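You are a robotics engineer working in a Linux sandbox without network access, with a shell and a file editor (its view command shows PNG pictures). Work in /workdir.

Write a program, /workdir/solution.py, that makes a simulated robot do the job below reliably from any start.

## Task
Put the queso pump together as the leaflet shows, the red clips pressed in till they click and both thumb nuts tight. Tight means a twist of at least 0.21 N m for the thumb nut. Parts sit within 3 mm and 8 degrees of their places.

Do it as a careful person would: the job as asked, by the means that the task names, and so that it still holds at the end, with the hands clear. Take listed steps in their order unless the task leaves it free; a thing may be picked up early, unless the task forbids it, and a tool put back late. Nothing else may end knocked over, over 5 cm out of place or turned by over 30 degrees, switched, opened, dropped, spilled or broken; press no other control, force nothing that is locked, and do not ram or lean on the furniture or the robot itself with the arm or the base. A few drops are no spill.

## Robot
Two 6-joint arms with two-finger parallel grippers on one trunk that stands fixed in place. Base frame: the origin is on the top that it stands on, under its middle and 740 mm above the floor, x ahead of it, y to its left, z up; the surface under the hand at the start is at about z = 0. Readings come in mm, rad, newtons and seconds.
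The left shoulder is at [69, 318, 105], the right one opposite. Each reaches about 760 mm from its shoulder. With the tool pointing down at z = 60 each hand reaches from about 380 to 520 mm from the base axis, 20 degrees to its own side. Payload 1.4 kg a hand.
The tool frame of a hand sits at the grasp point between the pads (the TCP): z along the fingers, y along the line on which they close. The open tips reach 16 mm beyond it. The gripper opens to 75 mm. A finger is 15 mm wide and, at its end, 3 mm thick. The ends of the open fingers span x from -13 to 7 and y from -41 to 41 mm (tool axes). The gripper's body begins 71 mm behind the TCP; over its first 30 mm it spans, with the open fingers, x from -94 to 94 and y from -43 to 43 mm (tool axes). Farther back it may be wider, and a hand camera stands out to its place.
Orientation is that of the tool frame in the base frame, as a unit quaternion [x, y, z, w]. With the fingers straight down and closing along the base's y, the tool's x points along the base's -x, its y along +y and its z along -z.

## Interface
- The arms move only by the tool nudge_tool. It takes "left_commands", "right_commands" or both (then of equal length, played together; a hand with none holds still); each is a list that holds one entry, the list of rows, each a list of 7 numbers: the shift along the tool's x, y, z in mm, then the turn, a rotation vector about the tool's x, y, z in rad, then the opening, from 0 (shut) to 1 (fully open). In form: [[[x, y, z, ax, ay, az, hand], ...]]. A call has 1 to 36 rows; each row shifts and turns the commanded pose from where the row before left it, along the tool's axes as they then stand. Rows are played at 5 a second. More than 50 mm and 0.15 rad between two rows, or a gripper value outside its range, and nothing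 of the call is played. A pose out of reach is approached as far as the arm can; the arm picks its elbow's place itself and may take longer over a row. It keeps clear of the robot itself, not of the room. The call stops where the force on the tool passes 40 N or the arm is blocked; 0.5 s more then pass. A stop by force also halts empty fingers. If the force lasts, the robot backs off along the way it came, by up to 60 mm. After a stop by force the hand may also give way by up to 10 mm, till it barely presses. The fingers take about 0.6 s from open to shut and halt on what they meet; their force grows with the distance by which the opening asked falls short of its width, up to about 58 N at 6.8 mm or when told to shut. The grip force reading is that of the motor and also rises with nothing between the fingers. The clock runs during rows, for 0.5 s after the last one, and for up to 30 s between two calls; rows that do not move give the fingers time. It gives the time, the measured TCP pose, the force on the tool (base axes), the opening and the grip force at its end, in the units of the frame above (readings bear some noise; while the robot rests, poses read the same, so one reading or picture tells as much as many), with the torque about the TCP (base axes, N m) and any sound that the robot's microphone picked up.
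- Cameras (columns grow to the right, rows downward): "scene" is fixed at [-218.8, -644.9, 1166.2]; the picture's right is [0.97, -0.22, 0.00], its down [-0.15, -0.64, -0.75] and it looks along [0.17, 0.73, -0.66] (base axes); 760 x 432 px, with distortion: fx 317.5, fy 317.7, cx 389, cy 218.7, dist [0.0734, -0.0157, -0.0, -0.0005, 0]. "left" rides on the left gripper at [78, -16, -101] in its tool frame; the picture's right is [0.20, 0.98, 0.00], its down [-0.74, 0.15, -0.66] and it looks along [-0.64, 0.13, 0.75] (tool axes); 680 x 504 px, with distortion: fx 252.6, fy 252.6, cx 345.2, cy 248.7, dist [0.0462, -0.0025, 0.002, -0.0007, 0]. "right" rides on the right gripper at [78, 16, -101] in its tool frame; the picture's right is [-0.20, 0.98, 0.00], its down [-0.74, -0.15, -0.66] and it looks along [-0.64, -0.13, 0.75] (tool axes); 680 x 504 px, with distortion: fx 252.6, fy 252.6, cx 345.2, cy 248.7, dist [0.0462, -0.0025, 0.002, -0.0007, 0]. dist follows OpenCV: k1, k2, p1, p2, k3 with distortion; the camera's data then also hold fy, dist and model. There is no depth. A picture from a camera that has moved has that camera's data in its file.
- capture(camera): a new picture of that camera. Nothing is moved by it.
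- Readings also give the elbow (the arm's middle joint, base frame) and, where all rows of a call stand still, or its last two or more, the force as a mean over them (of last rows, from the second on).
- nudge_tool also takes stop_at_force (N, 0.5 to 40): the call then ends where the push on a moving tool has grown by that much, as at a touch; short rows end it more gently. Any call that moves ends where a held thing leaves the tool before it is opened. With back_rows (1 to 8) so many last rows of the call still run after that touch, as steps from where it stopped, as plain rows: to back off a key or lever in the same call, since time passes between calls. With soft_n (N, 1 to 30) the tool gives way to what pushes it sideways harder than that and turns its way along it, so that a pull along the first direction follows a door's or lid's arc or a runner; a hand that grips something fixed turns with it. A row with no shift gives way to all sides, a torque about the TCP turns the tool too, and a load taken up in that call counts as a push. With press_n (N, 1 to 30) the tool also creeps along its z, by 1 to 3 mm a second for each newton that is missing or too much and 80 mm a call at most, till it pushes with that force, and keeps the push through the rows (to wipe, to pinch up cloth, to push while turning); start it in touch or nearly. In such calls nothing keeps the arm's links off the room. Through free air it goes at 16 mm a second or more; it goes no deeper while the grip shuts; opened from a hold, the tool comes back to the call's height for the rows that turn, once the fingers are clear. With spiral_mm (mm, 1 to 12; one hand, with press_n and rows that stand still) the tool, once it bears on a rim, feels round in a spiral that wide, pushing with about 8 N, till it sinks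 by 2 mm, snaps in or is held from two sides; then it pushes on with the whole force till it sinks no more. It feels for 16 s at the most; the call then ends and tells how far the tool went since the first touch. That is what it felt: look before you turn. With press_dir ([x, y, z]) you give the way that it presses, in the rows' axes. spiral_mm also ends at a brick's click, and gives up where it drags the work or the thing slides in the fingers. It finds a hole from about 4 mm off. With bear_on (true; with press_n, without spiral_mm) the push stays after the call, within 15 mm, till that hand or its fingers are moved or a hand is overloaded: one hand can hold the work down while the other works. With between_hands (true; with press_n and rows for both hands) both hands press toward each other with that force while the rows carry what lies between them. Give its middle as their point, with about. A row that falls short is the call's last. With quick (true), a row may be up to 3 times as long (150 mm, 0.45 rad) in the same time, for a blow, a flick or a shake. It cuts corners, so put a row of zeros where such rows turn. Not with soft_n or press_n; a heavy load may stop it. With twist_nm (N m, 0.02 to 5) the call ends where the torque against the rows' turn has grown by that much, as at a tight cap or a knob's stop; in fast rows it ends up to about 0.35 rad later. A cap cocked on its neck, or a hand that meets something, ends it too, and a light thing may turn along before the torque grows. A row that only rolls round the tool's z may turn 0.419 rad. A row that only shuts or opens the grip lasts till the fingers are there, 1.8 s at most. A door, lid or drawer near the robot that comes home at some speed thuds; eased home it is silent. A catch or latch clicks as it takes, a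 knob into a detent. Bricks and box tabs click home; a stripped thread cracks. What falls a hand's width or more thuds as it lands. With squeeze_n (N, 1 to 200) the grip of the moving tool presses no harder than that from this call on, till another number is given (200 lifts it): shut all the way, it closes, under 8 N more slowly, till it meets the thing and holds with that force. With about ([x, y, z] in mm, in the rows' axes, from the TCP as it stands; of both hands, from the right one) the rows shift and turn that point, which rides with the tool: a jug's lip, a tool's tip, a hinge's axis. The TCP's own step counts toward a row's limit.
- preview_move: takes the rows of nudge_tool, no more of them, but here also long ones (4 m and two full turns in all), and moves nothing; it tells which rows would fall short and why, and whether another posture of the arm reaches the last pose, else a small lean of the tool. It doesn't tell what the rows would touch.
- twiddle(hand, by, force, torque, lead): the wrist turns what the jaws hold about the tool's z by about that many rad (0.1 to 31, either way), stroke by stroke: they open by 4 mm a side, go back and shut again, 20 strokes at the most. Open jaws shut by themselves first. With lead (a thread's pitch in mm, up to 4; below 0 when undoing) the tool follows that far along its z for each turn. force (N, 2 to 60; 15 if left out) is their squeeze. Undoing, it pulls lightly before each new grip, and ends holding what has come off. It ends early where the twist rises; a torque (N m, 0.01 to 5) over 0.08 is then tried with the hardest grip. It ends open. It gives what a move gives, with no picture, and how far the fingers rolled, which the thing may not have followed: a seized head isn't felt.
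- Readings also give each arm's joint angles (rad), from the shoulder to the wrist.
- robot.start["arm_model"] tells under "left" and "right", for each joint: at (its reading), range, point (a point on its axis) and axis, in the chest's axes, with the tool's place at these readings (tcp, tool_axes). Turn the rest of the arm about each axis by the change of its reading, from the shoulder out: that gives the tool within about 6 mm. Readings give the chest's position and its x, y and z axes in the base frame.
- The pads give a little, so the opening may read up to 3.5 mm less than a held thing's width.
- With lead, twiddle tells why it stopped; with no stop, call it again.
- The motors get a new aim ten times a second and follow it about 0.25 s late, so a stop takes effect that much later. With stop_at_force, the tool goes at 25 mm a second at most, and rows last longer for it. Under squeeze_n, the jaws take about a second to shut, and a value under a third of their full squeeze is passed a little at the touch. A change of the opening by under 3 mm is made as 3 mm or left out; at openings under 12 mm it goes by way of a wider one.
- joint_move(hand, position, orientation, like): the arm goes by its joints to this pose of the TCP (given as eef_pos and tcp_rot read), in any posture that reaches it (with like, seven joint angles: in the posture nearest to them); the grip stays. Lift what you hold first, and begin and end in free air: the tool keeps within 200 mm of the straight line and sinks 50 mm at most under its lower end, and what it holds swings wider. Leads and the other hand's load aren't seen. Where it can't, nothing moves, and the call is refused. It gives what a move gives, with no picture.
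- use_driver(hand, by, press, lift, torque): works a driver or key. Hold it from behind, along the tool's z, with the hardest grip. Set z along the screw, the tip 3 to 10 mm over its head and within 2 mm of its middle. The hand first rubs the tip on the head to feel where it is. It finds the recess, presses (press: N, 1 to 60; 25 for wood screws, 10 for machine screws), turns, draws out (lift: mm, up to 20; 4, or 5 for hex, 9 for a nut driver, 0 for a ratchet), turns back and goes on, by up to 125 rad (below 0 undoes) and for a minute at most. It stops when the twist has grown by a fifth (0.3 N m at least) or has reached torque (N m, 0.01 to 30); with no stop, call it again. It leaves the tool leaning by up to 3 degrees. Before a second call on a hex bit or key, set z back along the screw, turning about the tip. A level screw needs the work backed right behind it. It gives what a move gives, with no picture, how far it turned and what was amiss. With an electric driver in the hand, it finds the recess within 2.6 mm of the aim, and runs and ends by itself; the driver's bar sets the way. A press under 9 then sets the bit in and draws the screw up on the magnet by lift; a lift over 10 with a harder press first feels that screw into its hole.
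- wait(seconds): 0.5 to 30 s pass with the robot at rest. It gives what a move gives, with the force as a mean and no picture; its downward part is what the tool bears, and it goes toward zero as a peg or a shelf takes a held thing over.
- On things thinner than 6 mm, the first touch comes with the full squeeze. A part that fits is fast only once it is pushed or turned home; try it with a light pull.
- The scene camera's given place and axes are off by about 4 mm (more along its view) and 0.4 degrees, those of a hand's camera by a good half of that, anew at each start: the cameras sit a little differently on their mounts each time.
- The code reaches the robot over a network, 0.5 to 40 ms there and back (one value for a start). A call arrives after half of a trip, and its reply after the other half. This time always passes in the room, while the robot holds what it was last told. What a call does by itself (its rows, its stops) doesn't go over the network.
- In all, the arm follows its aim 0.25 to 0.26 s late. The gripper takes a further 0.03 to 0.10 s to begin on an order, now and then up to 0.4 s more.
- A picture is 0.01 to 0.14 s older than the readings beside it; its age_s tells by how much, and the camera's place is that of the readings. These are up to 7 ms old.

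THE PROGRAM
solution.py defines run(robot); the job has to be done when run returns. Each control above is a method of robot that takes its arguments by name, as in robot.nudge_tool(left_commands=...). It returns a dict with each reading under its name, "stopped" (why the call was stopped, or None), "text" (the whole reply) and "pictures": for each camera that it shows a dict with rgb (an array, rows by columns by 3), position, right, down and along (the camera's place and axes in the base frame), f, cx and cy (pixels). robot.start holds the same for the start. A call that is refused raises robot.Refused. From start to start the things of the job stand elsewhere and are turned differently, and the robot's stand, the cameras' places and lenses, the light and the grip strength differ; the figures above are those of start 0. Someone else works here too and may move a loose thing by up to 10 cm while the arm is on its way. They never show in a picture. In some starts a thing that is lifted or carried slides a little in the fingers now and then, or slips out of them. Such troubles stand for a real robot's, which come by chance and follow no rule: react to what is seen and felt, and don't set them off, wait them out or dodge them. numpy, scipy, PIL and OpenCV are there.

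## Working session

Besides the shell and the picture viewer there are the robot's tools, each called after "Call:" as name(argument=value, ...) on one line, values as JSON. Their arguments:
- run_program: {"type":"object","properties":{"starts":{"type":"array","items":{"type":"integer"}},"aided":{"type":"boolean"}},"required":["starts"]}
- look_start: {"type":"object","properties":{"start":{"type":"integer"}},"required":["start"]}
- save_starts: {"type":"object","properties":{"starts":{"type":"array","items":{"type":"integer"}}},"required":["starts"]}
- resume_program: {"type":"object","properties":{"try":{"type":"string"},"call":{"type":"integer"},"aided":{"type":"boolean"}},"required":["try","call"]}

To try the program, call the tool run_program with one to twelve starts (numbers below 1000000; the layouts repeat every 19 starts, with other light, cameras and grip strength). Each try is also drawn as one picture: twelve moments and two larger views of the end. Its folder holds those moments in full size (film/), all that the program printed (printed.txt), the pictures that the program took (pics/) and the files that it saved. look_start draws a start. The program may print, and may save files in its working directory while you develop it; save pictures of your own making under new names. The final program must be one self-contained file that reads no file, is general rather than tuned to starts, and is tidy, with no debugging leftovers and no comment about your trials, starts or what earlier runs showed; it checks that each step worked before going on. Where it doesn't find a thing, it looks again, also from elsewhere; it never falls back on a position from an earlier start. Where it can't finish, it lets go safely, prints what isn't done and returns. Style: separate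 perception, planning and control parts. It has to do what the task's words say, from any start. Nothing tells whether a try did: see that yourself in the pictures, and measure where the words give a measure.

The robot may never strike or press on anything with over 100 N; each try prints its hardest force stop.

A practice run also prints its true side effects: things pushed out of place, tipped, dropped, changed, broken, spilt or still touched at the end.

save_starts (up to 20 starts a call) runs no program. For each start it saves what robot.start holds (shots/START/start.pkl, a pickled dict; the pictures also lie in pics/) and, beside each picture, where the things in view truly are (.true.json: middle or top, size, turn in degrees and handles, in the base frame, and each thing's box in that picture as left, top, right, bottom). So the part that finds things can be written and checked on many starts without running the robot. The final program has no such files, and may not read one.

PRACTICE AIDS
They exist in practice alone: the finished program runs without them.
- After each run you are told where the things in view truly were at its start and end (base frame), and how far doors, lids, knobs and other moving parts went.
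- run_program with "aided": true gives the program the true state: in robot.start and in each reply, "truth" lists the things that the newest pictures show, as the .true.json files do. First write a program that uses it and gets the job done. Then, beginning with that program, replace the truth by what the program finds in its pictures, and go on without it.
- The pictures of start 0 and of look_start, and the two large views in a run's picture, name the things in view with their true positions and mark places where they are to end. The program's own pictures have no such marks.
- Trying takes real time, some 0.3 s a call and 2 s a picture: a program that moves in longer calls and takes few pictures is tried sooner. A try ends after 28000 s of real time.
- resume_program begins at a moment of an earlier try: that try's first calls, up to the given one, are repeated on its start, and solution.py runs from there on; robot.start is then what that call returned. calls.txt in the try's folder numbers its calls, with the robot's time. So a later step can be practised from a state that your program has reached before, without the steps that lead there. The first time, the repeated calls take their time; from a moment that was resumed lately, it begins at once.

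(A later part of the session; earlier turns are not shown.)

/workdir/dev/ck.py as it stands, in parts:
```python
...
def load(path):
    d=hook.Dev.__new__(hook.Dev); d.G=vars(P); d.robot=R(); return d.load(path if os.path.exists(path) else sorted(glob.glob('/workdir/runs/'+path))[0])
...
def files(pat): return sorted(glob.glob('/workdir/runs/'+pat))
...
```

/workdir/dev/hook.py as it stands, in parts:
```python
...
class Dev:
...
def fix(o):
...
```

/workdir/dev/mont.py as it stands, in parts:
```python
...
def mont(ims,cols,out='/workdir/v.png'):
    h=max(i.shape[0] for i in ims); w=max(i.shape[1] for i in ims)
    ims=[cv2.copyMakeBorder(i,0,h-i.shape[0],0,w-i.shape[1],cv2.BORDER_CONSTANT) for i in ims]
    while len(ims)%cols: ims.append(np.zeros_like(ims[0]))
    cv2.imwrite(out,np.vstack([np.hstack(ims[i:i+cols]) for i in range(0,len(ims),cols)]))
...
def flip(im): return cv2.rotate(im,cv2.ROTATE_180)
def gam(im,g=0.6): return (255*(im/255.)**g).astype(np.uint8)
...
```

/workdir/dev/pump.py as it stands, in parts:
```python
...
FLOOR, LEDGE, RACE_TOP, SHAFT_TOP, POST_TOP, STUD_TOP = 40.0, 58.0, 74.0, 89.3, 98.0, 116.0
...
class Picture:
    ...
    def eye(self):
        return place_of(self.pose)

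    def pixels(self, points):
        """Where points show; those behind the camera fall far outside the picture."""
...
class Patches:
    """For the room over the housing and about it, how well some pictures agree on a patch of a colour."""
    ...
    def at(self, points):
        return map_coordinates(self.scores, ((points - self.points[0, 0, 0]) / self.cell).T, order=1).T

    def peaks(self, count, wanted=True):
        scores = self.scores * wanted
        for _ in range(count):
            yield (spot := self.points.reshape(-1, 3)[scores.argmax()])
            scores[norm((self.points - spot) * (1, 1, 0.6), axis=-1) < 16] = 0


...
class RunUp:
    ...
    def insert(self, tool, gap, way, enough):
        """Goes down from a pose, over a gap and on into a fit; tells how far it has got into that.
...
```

Call:
run_program(starts=[283,284,285,286,287,288])

```text
start 283: the program ran to its end; ended at 2187 s after 729 calls; force stops 0; side effects: none; picture: runs/037_start283/film.png
truly, at the start (base frame, mm): pump housing middle [223.0, 336.0, 68.0], turned -2.0 degrees; bronze bush middle [404.0, 388.0, 17.0], turned -48.0 degrees; black rotor middle [400.0, 523.0, 29.0], turned 147.0 degrees; white roller middle [429.0, 330.0, 22.0], turned -129.0 degrees; white roller middle [231.0, 25.0, 22.0], turned 140.0 degrees; white roller middle [322.0, 34.0, 22.0], turned 10.0 degrees; pump tube middle [330.0, 641.0, 19.0], turned -96.0 degrees; clear cover middle [411.0, 135.0, 35.0], turned -90.0 degrees; red tube clip middle [257.0, 148.0, 18.0], turned 96.0 degrees; thumb nut middle [258.0, 204.0, 21.0], turned 125.0 degrees; thumb nut middle [277.0, 79.0, 21.0], turned 118.0 degrees; brown prep board middle [436.0, 350.0, 6.0], turned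 -90.0 degrees; queso pump leaflet middle [603.0, 350.0, 145.0], turned -90.0 degrees; loose red shirt middle [272.0, -147.0, 44.0], its own corners (two of the hem, then the upper outer ends) [[177.0, -157.0, 5.0], [282.0, -128.0, 2.0], [192.0, -277.0, 12.0], [202.0, -88.0, 1.0]], the middle of its top edge [383.0, -180.0, 5.0], 12% lying open
truly, at the end (base frame, mm): pump housing middle [223.0, 336.0, 68.0], turned -2.0 degrees; bronze bush middle [404.0, 388.0, 17.0], turned -48.0 degrees; black rotor middle [410.0, 531.0, 29.0], turned 137.0 degrees; white roller middle [442.0, 310.0, 22.0], turned -130.0 degrees; white roller middle [231.0, 25.0, 22.0], turned 140.0 degrees; white roller middle [322.0, 34.0, 22.0], turned 10.0 degrees; blue retainer middle [180.0, 571.0, 22.0], turned -93.0 degrees; pump tube middle [222.0, 313.0, 75.0], turned -2.0 degrees; clear cover middle [207.0, 446.0, 66.0], turned -2.0 degrees; red tube clip middle [80.0, 497.0, 6.0], turned -170.0 degrees; red tube clip middle [257.0, 148.0, 18.0], turned 96.0 degrees; thumb nut middle [258.0, 204.0, 21.0], turned 125.0 degrees; thumb nut middle [277.0, 79.0, 21.0], turned 118.0 degrees; loose red shirt middle [272.0, -147.0, 43.0], its own corners (two of the hem, then the upper outer ends) [[177.0, -157.0, 5.0], [282.0, -128.0, 2.0], [192.0, -277.0, 12.0], [202.0, -88.0, 1.0]], the middle of its top edge [383.0, -180.0, 5.0], 12% lying open
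sim 2187s real 3324s cpu 934s calls 729; [50] tube: TEST DROP 85 | [77] tube: TEST DROP 115 | [94] tube: it is not where it was | [148] cover: TEST DROP 101 | [216] cover: it is not where it was | [227] cover: it is not where it was | [357] cover: it is not where it was | [414] cover: it is not where it was | [425] cover: it is not where it was | [451] cover: it is not where it was | [563] cover: TEST DROP 84 | [595] cover: TEST DROP 107 | [728] the cover is nowhere in view | [729] not done: bush, rotor, roller, retainer, clip, cover, nut

start 284: the program ran to its end; ended at 664 s after 228 calls; force stops 0; side effects: none; picture: runs/037_start284/film.png
truly, at the start (base frame, mm): pump housing middle [325.0, 350.0, 70.0], turned -90.0 degrees; bronze bush middle [203.0, 477.0, 17.0], turned -128.0 degrees; black rotor middle [447.0, 566.0, 29.0], turned 107.0 degrees; white roller middle [173.0, 10.0, 10.0], turned -139.0 degrees; blue retainer middle [295.0, 619.0, 22.0], turned -178.0 degrees; pump tube middle [156.0, 662.0, 15.0], turned -74.0 degrees; clear cover middle [411.0, 135.0, 35.0], turned -90.0 degrees; red tube clip middle [183.0, 357.0, 18.0], turned -10.0 degrees; thumb nut middle [171.0, 219.0, 21.0], turned -88.0 degrees; thumb nut middle [296.0, 130.0, 21.0], turned -90.0 degrees; loose red shirt middle [272.0, -147.0, 44.0], its own corners (two of the hem, then the upper outer ends) [[177.0, -157.0, 5.0], [282.0, -128.0, 2.0], [192.0, -277.0, 12.0], [202.0, -88.0, 1.0]], the middle of its top edge [383.0, -180.0, 5.0], 12% lying open; brown prep board middle [436.0, 350.0, 6.0], turned -90.0 degrees
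truly, at the end (base frame, mm): pump housing middle [325.0, 350.0, 70.0], turned -90.0 degrees; bronze bush middle [203.0, 477.0, 17.0], turned -128.0 degrees; black rotor middle [447.0, 566.0, 29.0], turned 107.0 degrees; white roller middle [453.0, 466.0, 22.0], turned 126.0 degrees; white roller middle [392.0, 465.0, 22.0], turned 109.0 degrees; white roller middle [173.0, 10.0, 10.0], turned -139.0 degrees; blue retainer middle [295.0, 619.0, 22.0], turned -177.0 degrees; pump tube middle [302.0, 350.0, 77.0], turned -90.0 degrees; clear cover middle [432.0, 265.0, 55.0], turned -61.0 degrees; red tube clip middle [183.0, 357.0, 18.0], turned -10.0 degrees; thumb nut middle [171.0, 219.0, 21.0], turned -88.0 degrees; thumb nut middle [296.0, 130.0, 21.0], turned -90.0 degrees; loose red shirt middle [272.0, -147.0, 44.0], its own corners (two of the hem, then the upper outer ends) [[177.0, -157.0, 5.0], [282.0, -128.0, 2.0], [192.0, -277.0, 12.0], [202.0, -88.0, 1.0]], the middle of its top edge [383.0, -180.0, 5.0], 12% lying open
sim 664s real 1089s cpu 281s calls 228; [90] cover: TEST DROP 95 | [227] the cover is nowhere in view | [228] not done: bush, rotor, roller, retainer, clip, cover, nut

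start 285: the program ran to its end; ended at 165 s after 87 calls; force stops 0; side effects: none; picture: runs/037_start285/film.png
truly, at the start (base frame, mm): pump housing middle [325.0, 350.0, 70.0], turned -90.0 degrees; bronze bush middle [160.0, 583.0, 13.0], turned 63.0 degrees; black rotor middle [311.0, 500.0, 29.0], turned -90.0 degrees; white roller middle [249.0, 519.0, 22.0], turned -78.0 degrees; white roller middle [147.0, 673.0, 9.0], turned 85.0 degrees; white roller middle [145.0, 81.0, 10.0], turned 92.0 degrees; white roller middle [388.0, 24.0, 22.0], turned 173.0 degrees; blue retainer middle [256.0, 679.0, 22.0], turned -156.0 degrees; pump tube middle [421.0, 572.0, 19.0], turned 0.0 degrees; clear cover middle [411.0, 135.0, 35.0], turned -90.0 degrees; red tube clip middle [157.0, 248.0, 14.0], turned -166.0 degrees; red tube clip middle [252.0, 111.0, 18.0], turned 140.0 degrees; thumb nut middle [180.0, 432.0, 21.0], turned 88.0 degrees; thumb nut middle [280.0, -23.0, 9.0], turned -56.0 degrees; loose red shirt middle [272.0, -147.0, 44.0], its own corners (two of the hem, then the upper outer ends) [[177.0, -157.0, 5.0], [282.0, -128.0, 2.0], [192.0, -277.0, 12.0], [202.0, -88.0, 1.0]], the middle of its top edge [383.0, -180.0, 5.0], 12% lying open; brown prep board middle [436.0, 350.0, 6.0], turned -90.0 degrees
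truly, at the end (base frame, mm): pump housing middle [325.0, 350.0, 70.0], turned -90.0 degrees; bronze bush middle [160.0, 583.0, 13.0], turned 63.0 degrees; black rotor middle [311.0, 500.0, 29.0], turned -90.0 degrees; white roller middle [249.0, 519.0, 22.0], turned -78.0 degrees; white roller middle [147.0, 673.0, 9.0], turned 85.0 degrees; white roller middle [145.0, 81.0, 10.0], turned 92.0 degrees; white roller middle [388.0, 24.0, 22.0], turned 173.0 degrees; blue retainer middle [256.0, 679.0, 22.0], turned -156.0 degrees; pump tube middle [302.0, 350.0, 77.0], turned -90.0 degrees; clear cover middle [337.0, 350.0, 110.0], turned -90.0 degrees; red tube clip middle [157.0, 248.0, 14.0], turned -166.0 degrees; red tube clip middle [252.0, 111.0, 18.0], turned 140.0 degrees; thumb nut middle [180.0, 432.0, 21.0], turned 88.0 degrees; thumb nut middle [280.0, -23.0, 9.0], turned -56.0 degrees; loose red shirt middle [272.0, -147.0, 44.0], its own corners (two of the hem, then the upper outer ends) [[177.0, -157.0, 5.0], [282.0, -128.0, 2.0], [192.0, -277.0, 12.0], [202.0, -88.0, 1.0]], the middle of its top edge [383.0, -180.0, 5.0], 12% lying open
sim 165s real 224s cpu 29s calls 87; [87] not done: bush, rotor, roller, retainer, clip, nut

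start 286: the program ran to its end; ended at 248 s after 132 calls; force stops 0; side effects: none; picture: runs/037_start286/film.png
truly, at the start (base frame, mm): pump housing middle [325.0, -50.0, 70.0], turned -90.0 degrees; bronze bush middle [186.0, 276.0, 17.0], turned 147.0 degrees; black rotor middle [250.0, 118.0, 29.0], turned 101.0 degrees; white roller middle [478.0, 61.0, 22.0], turned 59.0 degrees; white roller middle [191.0, 164.0, 22.0], turned -148.0 degrees; white roller middle [180.0, -360.0, 22.0], turned -95.0 degrees; white roller middle [315.0, -313.0, 22.0], turned -172.0 degrees; blue retainer middle [314.0, 244.0, 22.0], turned -55.0 degrees; pump tube middle [421.0, 172.0, 19.0], turned 0.0 degrees; clear cover middle [411.0, -265.0, 35.0], turned -90.0 degrees; red tube clip middle [79.0, -53.0, 6.0], turned 41.0 degrees; red tube clip middle [285.0, -387.0, 15.0], turned 44.0 degrees; thumb nut middle [183.0, -19.0, 21.0], turned -69.0 degrees; thumb nut middle [463.0, -90.0, 21.0], turned 62.0 degrees; brown prep board middle [436.0, -50.0, 6.0], turned -90.0 degrees; loose red shirt middle [272.0, -547.0, 44.0], its own corners (two of the hem, then the upper outer ends) [[177.0, -557.0, 5.0], [282.0, -528.0, 2.0], [192.0, -677.0, 12.0], [202.0, -488.0, 1.0]], the middle of its top edge [383.0, -580.0, 5.0], 12% lying open
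truly, at the end (base frame, mm): pump housing middle [325.0, -50.0, 70.0], turned -90.0 degrees; bronze bush middle [186.0, 276.0, 17.0], turned 147.0 degrees; black rotor middle [250.0, 118.0, 29.0], turned 101.0 degrees; white roller middle [478.0, 61.0, 22.0], turned 59.0 degrees; white roller middle [191.0, 164.0, 22.0], turned -148.0 degrees; white roller middle [180.0, -360.0, 22.0], turned -95.0 degrees; white roller middle [315.0, -313.0, 22.0], turned -172.0 degrees; blue retainer middle [314.0, 244.0, 22.0], turned -55.0 degrees; pump tube middle [302.0, -50.0, 77.0], turned -90.0 degrees; clear cover middle [336.0, -49.0, 110.0], turned -90.0 degrees; red tube clip middle [79.0, -53.0, 6.0], turned 41.0 degrees; red tube clip middle [285.0, -387.0, 15.0], turned 44.0 degrees; thumb nut middle [183.0, -19.0, 21.0], turned -69.0 degrees; thumb nut middle [463.0, -90.0, 21.0], turned 62.0 degrees; loose red shirt middle [272.0, -547.0, 44.0], its own corners (two of the hem, then the upper outer ends) [[177.0, -557.0, 5.0], [282.0, -528.0, 2.0], [192.0, -677.0, 12.0], [202.0, -488.0, 1.0]], the middle of its top edge [383.0, -580.0, 5.0], 12% lying open
sim 248s real 314s cpu 35s calls 132; [132] not done: bush, rotor, roller, retainer, clip, nut

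start 287: the program ran to its end; ended at 279 s after 136 calls; force stops 0; side effects: none; picture: runs/037_start287/film.png
truly, at the start (base frame, mm): pump housing middle [300.0, 279.0, 70.0], turned 79.0 degrees; black rotor middle [295.0, 534.0, 29.0], turned -91.0 degrees; white roller middle [214.0, 44.0, 22.0], turned 2.0 degrees; white roller middle [307.0, 133.0, 22.0], turned -94.0 degrees; blue retainer middle [398.0, 687.0, 20.0], turned 52.0 degrees; pump tube middle [421.0, 552.0, 19.0], turned -6.0 degrees; clear cover middle [398.0, 69.0, 35.0], turned -95.0 degrees; red tube clip middle [174.0, 180.0, 18.0], turned -137.0 degrees; red tube clip middle [428.0, 298.0, 18.0], turned -89.0 degrees; thumb nut middle [140.0, 228.0, 9.0], turned -102.0 degrees; brown prep board middle [436.0, 350.0, 6.0], turned -90.0 degrees; queso pump leaflet middle [603.0, 350.0, 145.0], turned -90.0 degrees; loose red shirt middle [272.0, -147.0, 44.0], its own corners (two of the hem, then the upper outer ends) [[177.0, -157.0, 5.0], [282.0, -128.0, 2.0], [192.0, -277.0, 12.0], [202.0, -88.0, 1.0]], the middle of its top edge [383.0, -180.0, 5.0], 12% lying open
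truly, at the end (base frame, mm): pump housing middle [300.0, 279.0, 70.0], turned 79.0 degrees; black rotor middle [295.0, 534.0, 29.0], turned -91.0 degrees; white roller middle [281.0, 617.0, 22.0], turned 34.0 degrees; white roller middle [214.0, 44.0, 22.0], turned 2.0 degrees; white roller middle [307.0, 133.0, 22.0], turned -94.0 degrees; blue retainer middle [398.0, 687.0, 20.0], turned 52.0 degrees; pump tube middle [323.0, 274.0, 77.0], turned 79.0 degrees; clear cover middle [290.0, 280.0, 110.0], turned 79.0 degrees; red tube clip middle [174.0, 180.0, 18.0], turned -137.0 degrees; red tube clip middle [428.0, 298.0, 18.0], turned -89.0 degrees; thumb nut middle [140.0, 228.0, 9.0], turned -102.0 degrees; loose red shirt middle [272.0, -147.0, 44.0], its own corners (two of the hem, then the upper outer ends) [[177.0, -157.0, 5.0], [282.0, -128.0, 2.0], [192.0, -277.0, 12.0], [202.0, -88.0, 1.0]], the middle of its top edge [383.0, -180.0, 5.0], 12% lying open
sim 279s real 387s cpu 53s calls 136; [65] tube: TEST DROP 97 | [136] not done: bush, rotor, roller, retainer, clip, nut

start 288: the program ran to its end; ended at 856 s after 291 calls; force stops 3, the hardest at 45 N; side effects: none; picture: runs/037_start288/film.png
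truly, at the start (base frame, mm): pump housing middle [309.0, 355.0, 70.0], turned -88.0 degrees; bronze bush middle [165.0, 571.0, 17.0], turned 81.0 degrees; black rotor middle [256.0, 661.0, 29.0], turned 9.0 degrees; white roller middle [458.0, 467.0, 22.0], turned 37.0 degrees; white roller middle [350.0, 505.0, 22.0], turned -39.0 degrees; white roller middle [191.0, -5.0, 9.0], turned -2.0 degrees; white roller middle [272.0, 30.0, 22.0], turned 117.0 degrees; blue retainer middle [404.0, 484.0, 22.0], turned -179.0 degrees; pump tube middle [415.0, 627.0, 19.0], turned 176.0 degrees; clear cover middle [401.0, 142.0, 35.0], turned -88.0 degrees; red tube clip middle [173.0, 386.0, 18.0], turned 125.0 degrees; red tube clip middle [160.0, 144.0, 18.0], turned -51.0 degrees; thumb nut middle [263.0, 196.0, 21.0], turned -38.0 degrees; thumb nut middle [286.0, 134.0, 21.0], turned -88.0 degrees; loose red shirt middle [272.0, -147.0, 44.0], its own corners (two of the hem, then the upper outer ends) [[177.0, -157.0, 5.0], [282.0, -128.0, 2.0], [192.0, -277.0, 12.0], [202.0, -88.0, 1.0]], the middle of its top edge [383.0, -180.0, 5.0], 12% lying open; brown prep board middle [420.0, 358.0, 6.0], turned -88.0 degrees
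truly, at the end (base frame, mm): pump housing middle [276.0, 584.0, 72.0], turned 25.0 degrees; white roller middle [466.0, 486.0, 22.0], turned 15.0 degrees; white roller middle [191.0, -5.0, 9.0], turned -2.0 degrees; white roller middle [272.0, 30.0, 22.0], turned 117.0 degrees; pump tube middle [288.0, 557.0, 78.0], turned 26.0 degrees; clear cover middle [231.0, 461.0, 72.0], turned -52.0 degrees; red tube clip middle [165.0, 388.0, 18.0], turned 129.0 degrees; red tube clip middle [160.0, 144.0, 18.0], turned -51.0 degrees; thumb nut middle [262.0, 197.0, 21.0], turned -38.0 degrees; thumb nut middle [286.0, 135.0, 21.0], turned -88.0 degrees; loose red shirt middle [272.0, -147.0, 44.0], its own corners (two of the hem, then the upper outer ends) [[177.0, -157.0, 5.0], [282.0, -128.0, 2.0], [192.0, -277.0, 12.0], [202.0, -88.0, 1.0]], the middle of its top edge [383.0, -180.0, 5.0], 12% lying open
sim 856s real 1445s cpu 375s calls 291; [103] cover: TEST DROP 30 | [115] the housing is not where it was | [115] the housing is not where it was | [115] the housing is not where it was | [115] the housing is not where it was | [115] the housing is not where it was | [133] the left arm was stopped: stopped in row 18 (left hand): the force on the tool passed its limit at 45 N (the readings are from after the stop); the commanded pose is now the measured one | [166] cover: it is not where it was | [236] the housing is not where it was | [236] the housing is not where it was | [236] the housing is not where it was | [236] the housing is not where it was | [236] the housing is not where it was | [281] the left arm was stopped: stopped
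```

```bash
cd /workdir; for r in 283 284 287 288; do echo == $r; grep "on housing\|!!\|hunt\|follow_part\|DONE" runs/037_start$r/log.txt | grep -v "housing is not where" | cut -c1-170 | head -48; done
```

```text
== 283
[40 86s]  follow_part tube True 0.92/587 0.93/586 [328.7 645.2  18.9] tilt 0 ov1
[50 103s] !! tube: TEST DROP 85
[63 132s] on housing tube (np.float64(0.91), array([267., 236.,  69.]), 35) ['ov4', 'ov5']
[67 154s]  follow_part tube True 0.87/2545 0.91/1040 [267.1 236.3  68.9] tilt 35 ov6
[69 157s]  follow_part tube True 0.87/3375 0.98/865 [266.6 236.1  69.2] tilt 35 ov9
[77 169s] !! tube: TEST DROP 115
[90 193s] on housing tube (np.float64(0.55), array([169., 230.,  60.]), 36) ['ov12', 'ov13']
[94 213s]  follow_part tube False 0.44/1793 0.41/979 [168.9 230.4  60.4] tilt 36 ov14
[94 213s] !! tube: it is not where it was
[105 231s] on housing tube (np.float64(0.86), array([161., 233.,  57.]), 35) ['ov15', 'ov16']
[110 252s]  follow_part tube True 0.89/1732 0.91/668 [161.6 232.4  60.5] tilt 35 ov17
[112 256s]  follow_part tube True 0.87/2621 0.94/881 [162.1 232.6  61. ] tilt 35 ov20
[138 296s] DONE tube
[140 300s]  follow_part cover True 0.87/1021 0.87/1022 [413.8 138.3  36.1] tilt 0 ov27
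[148 314s] !! cover: TEST DROP 101
[160 341s] on housing cover None ['ov30', 'ov31']
[212 527s] hunt cover True [469. 881.  31.]
[216 541s]  follow_part cover False 0.39/1933 0.27/935 [469.2 880.9  31. ] tilt 2 ov32
[216 541s] !! cover: it is not where it was
[223 549s] hunt cover True [266. 739.  34.]
[227 560s]  follow_part cover False 0.19/2539 0.15/1314 [266.2 738.7  33.8] tilt 9 ov33
[227 560s] !! cover: it is not where it was
[286 764s] hunt cover False False
[297 801s] on housing cover None ['ov34', 'ov35']
[352 996s] hunt cover True [221. 264.  44.]
[357 1006s]  follow_part cover False 0.19/1595 0.41/783 [221.5 264.4  44.2] tilt 7 ov36
[357 1006s] !! cover: it is not where it was
[368 1026s] on housing cover None ['ov37', 'ov38']
[410 1177s] hunt cover True [107. 913.  23.]
[414 1190s]  follow_part cover False 0.39/2347 0.45/1037 [106.6 913.4  22.7] tilt 0 ov39
[414 1190s] !! cover: it is not where it was
[421 1200s] hunt cover True [280. 920.  32.]
[425 1209s]  follow_part cover False 0.36/2198 0.30/1096 [280.1 920.   32.3] tilt 3 ov40
[425 1209s] !! cover: it is not where it was
[447 1267s] hunt cover True [216. 251.  52.]
[451 1276s]  follow_part cover False 0.11/1763 0.08/890 [215.6 251.   52.2] tilt 9 ov41
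[451 1276s] !! cover: it is not where it was
[463 1298s] on housing cover None ['ov42', 'ov43']
[515 1512s] hunt cover False False
[526 1550s] on housing cover None ['ov44', 'ov45']
[547 1620s] hunt cover True [396. 366.  44.]
[552 1629s]  follow_part cover True 0.80/2211 0.80/938 [396.2 366.   43.4] tilt 6 ov46
[554 1632s]  follow_part cover True 0.81/3259 0.83/1083 [396.2 365.5  43.5] tilt 6 ov49
[563 1644s] !! cover: TEST DROP 84
[574 1666s] on housing cover None ['ov52', 'ov53']
[580 1688s] hunt cover True [195. 509.  41.]
[584 1694s]  follow_part cover True 0.59/3207 0.59/1414 [198.3 508.8  43.7] tilt 5 ov54
[587 1700s]  follow_part cover True 0.75/4118 0.91/965 [196.8 507.9  44.3] tilt 3 ov57
== 284
[43 94s]  follow_part tube True 0.92/2417 0.92/1131 [144.6 665.2  17.3] tilt 6 ov1
[45 98s]  follow_part tube True 0.48/3002 0.64/560 [144.7 665.2  17.4] tilt 6 ov4
[80 151s] DONE tube
[82 156s]  follow_part cover True 0.81/1629 0.81/1621 [401.4 136.3  36.8] tilt 0 ov13
[90 168s] !! cover: TEST DROP 95
[102 186s] on housing cover None ['ov16', 'ov17']
[160 395s] hunt cover False False
[172 432s] on housing cover None ['ov18', 'ov19']
[227 648s] hunt cover False False
[227 648s] !! the cover is nowhere in view
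[228 664s] !! not done: bush, rotor, roller, retainer, clip, cover, nut
== 287
[40 93s]  follow_part tube True 0.96/790 0.97/789 [414.9 551.8  19.5] tilt 0 ov1
[42 100s]  follow_part tube True 0.95/1435 0.92/627 [415.  551.3  20. ] tilt 0 ov2
[56 127s]  follow_part tube True 0.96/790 0.96/790 [206.5 469.5  20.1] tilt 0 ov6
[65 144s] !! tube: TEST DROP 97
[78 167s] on housing tube (np.float64(0.9), array([222., 312.,  79.]), 53) ['ov9', 'ov10']
[82 188s]  follow_part tube True 0.91/1886 0.93/1049 [222.1 312.2  79.1] tilt 53 ov11
[84 191s]  follow_part tube True 0.91/2508 0.92/625 [222.2 312.5  79.3] tilt 53 ov14
[108 227s] DONE tube
[110 234s]  follow_part cover True 0.85/1073 0.85/1074 [389.8  67.7  35.1] tilt 0 ov21
[135 275s] DONE cover
[136 279s] !! not done: bush, rotor, roller, retainer, clip, nut
== 288
[41 97s]  follow_part tube True 0.94/919 0.95/920 [404.3 634.2  18.7] tilt 0 ov1
[59 127s]  follow_part tube True 0.85/554 0.86/554 [374.4 624.3  19.5] tilt 0 ov5
[91 175s] DONE tube
[93 180s]  follow_part cover True 0.72/1540 0.73/1540 [399.1 149.1  35. ] tilt 1 ov14
[103 195s] !! cover: TEST DROP 30
[115 217s] on housing cover None ['ov17', 'ov18']
[133 282s] !! the left arm was stopped: stopped in row 18 (left hand): the force on the tool passed its limit at 45 N (the readings are from after the stop); the commande
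[162 397s] hunt cover True [110. 874.  29.]
[166 406s]  follow_part cover False 0.25/2293 0.23/1256 [109.5 873.7  29.3] tilt 7 ov19
[166 406s] !! cover: it is not where it was
[224 596s] hunt cover False False
[236 634s] on housing cover None ['ov20', 'ov21']
[281 811s] !! the left arm was stopped: stopped in row 20 (left hand): the force on the tool passed its limit at 40 N (the readings are from after the stop); the commande
[284 815s] !! the left arm was stopped: stopped in row 9 (left hand): the force on the tool passed its limit at 44 N (the readings are from after the stop); the commanded
[290 839s] hunt cover False False
[290 839s] !! the cover is nowhere in view
[291 856s] !! not done: bush, rotor, roller, retainer, clip, cover, nut
```

```bash
cd /workdir; cat > dev/t_x.py <<'E'
import sys; sys.path.insert(0,'/workdir/dev')
from ck import *
o=[]
fs=files('037_*/*onh_cover*'); print([f[14:] for f in fs])
for f in [files(p)[0] for p in ('037_start283/ck_0160_onh*','037_start283/ck_06*onh*','037_start284/*onh*','037_start288/*onh*')]:
    kind,pictures,site=load(f); print(f[14:],[p.eye.round() for p in pictures])
    o+=[flip(gam(cv2.resize(np.ascontiguousarray(p.rgb[:,:,::-1]),None,fx=.5,fy=.5,interpolation=cv2.INTER_AREA),.7)) for p in pictures]
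mont(o,5)
E
cd /tmp && OMP_NUM_THREADS=1 python3 /workdir/dev/t_x.py
```

```text
['037_start283/ck_0160_onh_cover.pkl', '037_start283/ck_0297_onh_cover.pkl', '037_start283/ck_0368_onh_cover.pkl', '037_start283/ck_0463_onh_cover.pkl', '037_start283/ck_0526_onh_cover.pkl', '037_start283/ck_0574_onh_cover.pkl', '037_start283/ck_0606_onh_cover.pkl', '037_start283/ck_0675_onh_cover.pkl', '037_start284/ck_0102_onh_cover.pkl', '037_start284/ck_0172_onh_cover.pkl', '037_start288/ck_0115_onh_cover.pkl', '037_start288/ck_0236_onh_cover.pkl']
037_start283/ck_0160_onh_cover.pkl [array([110., 333., 269.]), array([208., 418., 310.]), array([ 97., 480., 255.]), array([277., 326., 293.]), array([129., 271., 249.])]
037_start283/ck_0606_onh_cover.pkl [array([108., 336., 271.]), array([277., 330., 292.]), array([206., 484., 298.]), array([ 96., 485., 256.]), array([125., 278., 249.])]
037_start284/ck_0102_onh_cover.pkl [array([170., 306., 270.]), array([232., 441., 257.]), array([300., 337., 312.]), array([356., 238., 297.]), array([286., 492., 226.])]
037_start288/ck_0115_onh_cover.pkl [array([201., 325., 297.]), array([137., 445., 231.]), array([278., 492., 272.]), array([348., 283., 303.]), array([164., 252., 254.])]
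```

View /workdir/v.png

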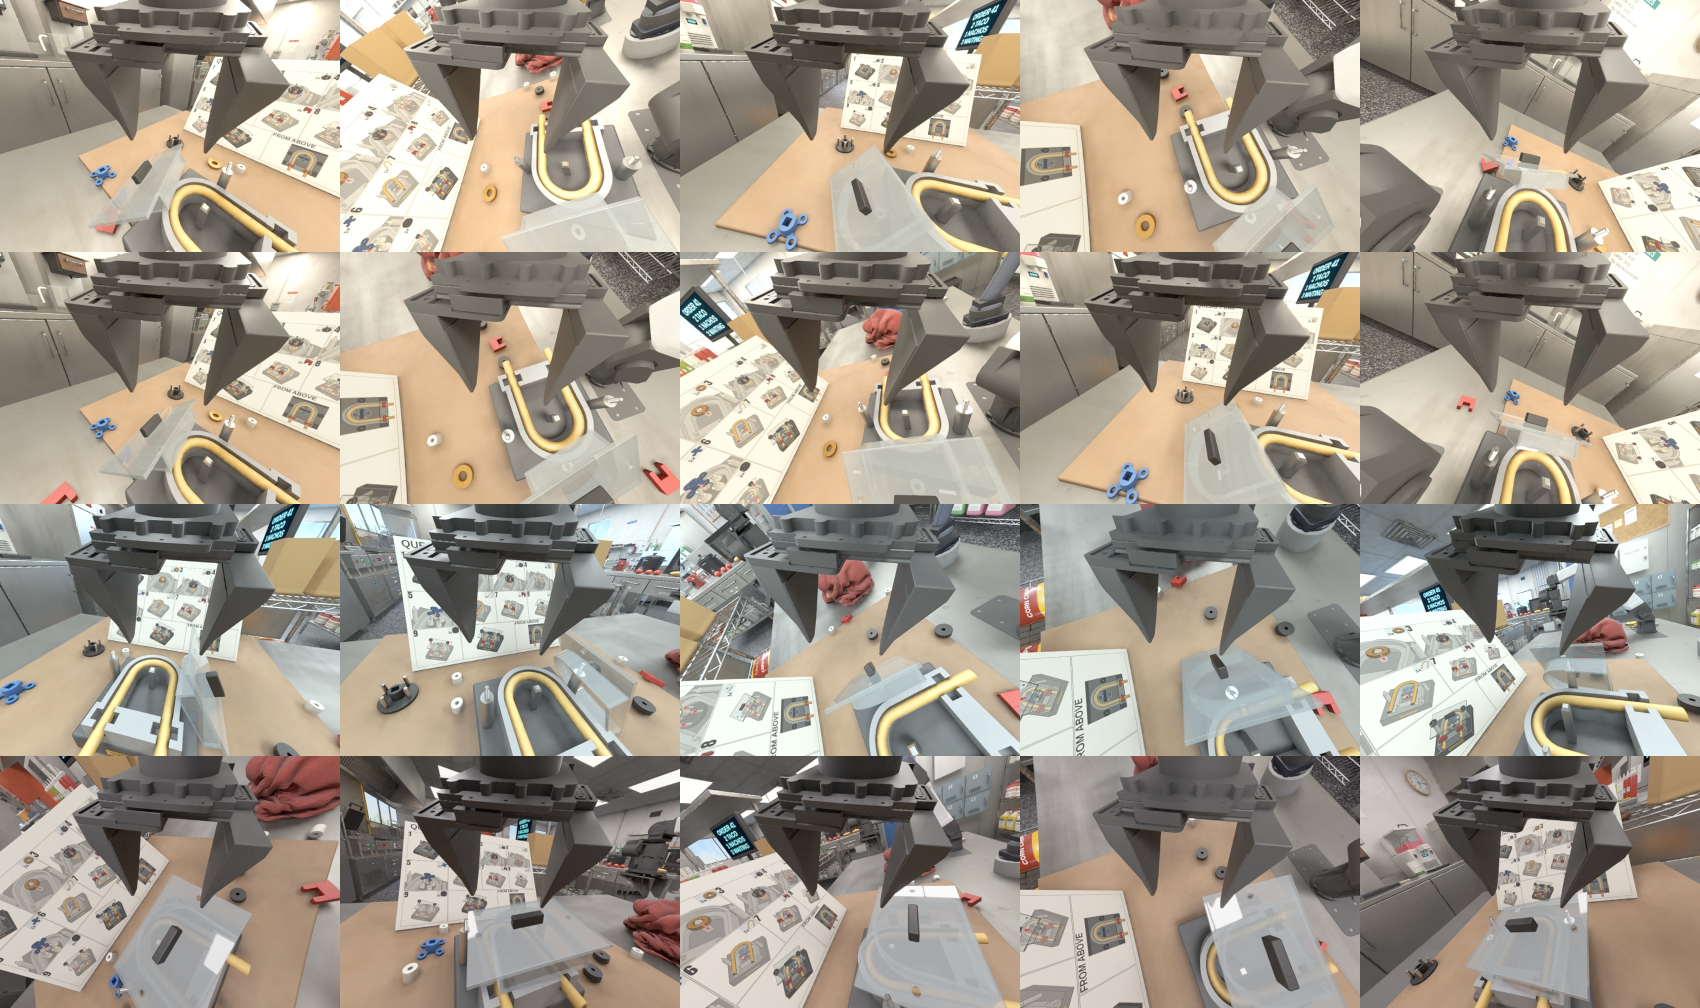

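```bash
cd /workdir; cat > dev/t_y.py <<'E'
import sys; sys.path.insert(0,'/workdir/dev')
from ck import *
d=hook.Dev.__new__(hook.Dev); d.n=900; os.makedirs('ov',exist_ok=True)
o=[]
for f in [files(p)[0] for p in ('037_start283/ck_0160_onh*','037_start283/ck_06*onh*','037_start284/*onh*','037_start288/*onh*')]:
    kind,pictures,site=load(f); fix(site)
    pa=Patches('black',pictures,site,230,7,STUD_TOP+50)
    pk=list(pa.peaks(6)); print(f[14:],site.housing[:3,3].round(),[(p.round().tolist(),round(float(pa.at(p[None])[0]),2)) for p in pk])
    for p in pictures[:4]:
        im=gam(np.ascontiguousarray(p.rgb[:,:,::-1]),.7)
        for i,u in enumerate(p.pixels(np.array(pk))): cv2.circle(im,tuple(int(v) for v in u),4,[(0,255,0),(0,255,255),(255,0,255),(255,0,0),(255,0,0),(255,0,0)][i],-1)
        o.append(flip(cv2.resize(im[:330],None,fx=.6,fy=.6,interpolation=cv2.INTER_AREA)))
mont(o,4)
E
cd /tmp && OMP_NUM_THREADS=1 python3 /workdir/dev/t_y.py
```

```text
037_start283/ck_0160_onh_cover.pkl [226. 350.  11.] [([272.0, 120.0, 50.0], 0.54), ([50.0, 120.0, 106.0], 0.49), ([-4.0, 477.0, 114.0], 0.39), ([202.0, 467.0, 74.0], 0.37), ([269.0, 138.0, 66.0], 0.37), ([265.0, 155.0, 82.0], 0.37)]
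037_start283/ck_0606_onh_cover.pkl [225. 351.  11.] [([296.0, 121.0, 130.0], 0.52), ([-5.0, 485.0, 114.0], 0.47), ([243.0, 145.0, 122.0], 0.47), ([243.0, 163.0, 130.0], 0.42), ([275.0, 121.0, 42.0], 0.42), ([236.0, 177.0, 138.0], 0.38)]
037_start284/ck_0102_onh_cover.pkl [326. 351.  12.] [([167.0, 121.0, 163.0], 0.53), ([305.0, 489.0, 171.0], 0.38), ([418.0, 560.0, 35.0], 0.37), ([510.0, 369.0, 35.0], 0.34), ([326.0, 238.0, 83.0], 0.34), ([227.0, 228.0, 115.0], 0.33)]
037_start288/ck_0115_onh_cover.pkl [314. 361.  12.] [([519.0, 587.0, 115.0], 0.58), ([233.0, 587.0, 51.0], 0.52), ([279.0, 336.0, 139.0], 0.45), ([282.0, 361.0, 131.0], 0.43), ([169.0, 156.0, 27.0], 0.41), ([204.0, 460.0, 131.0], 0.39)]
```

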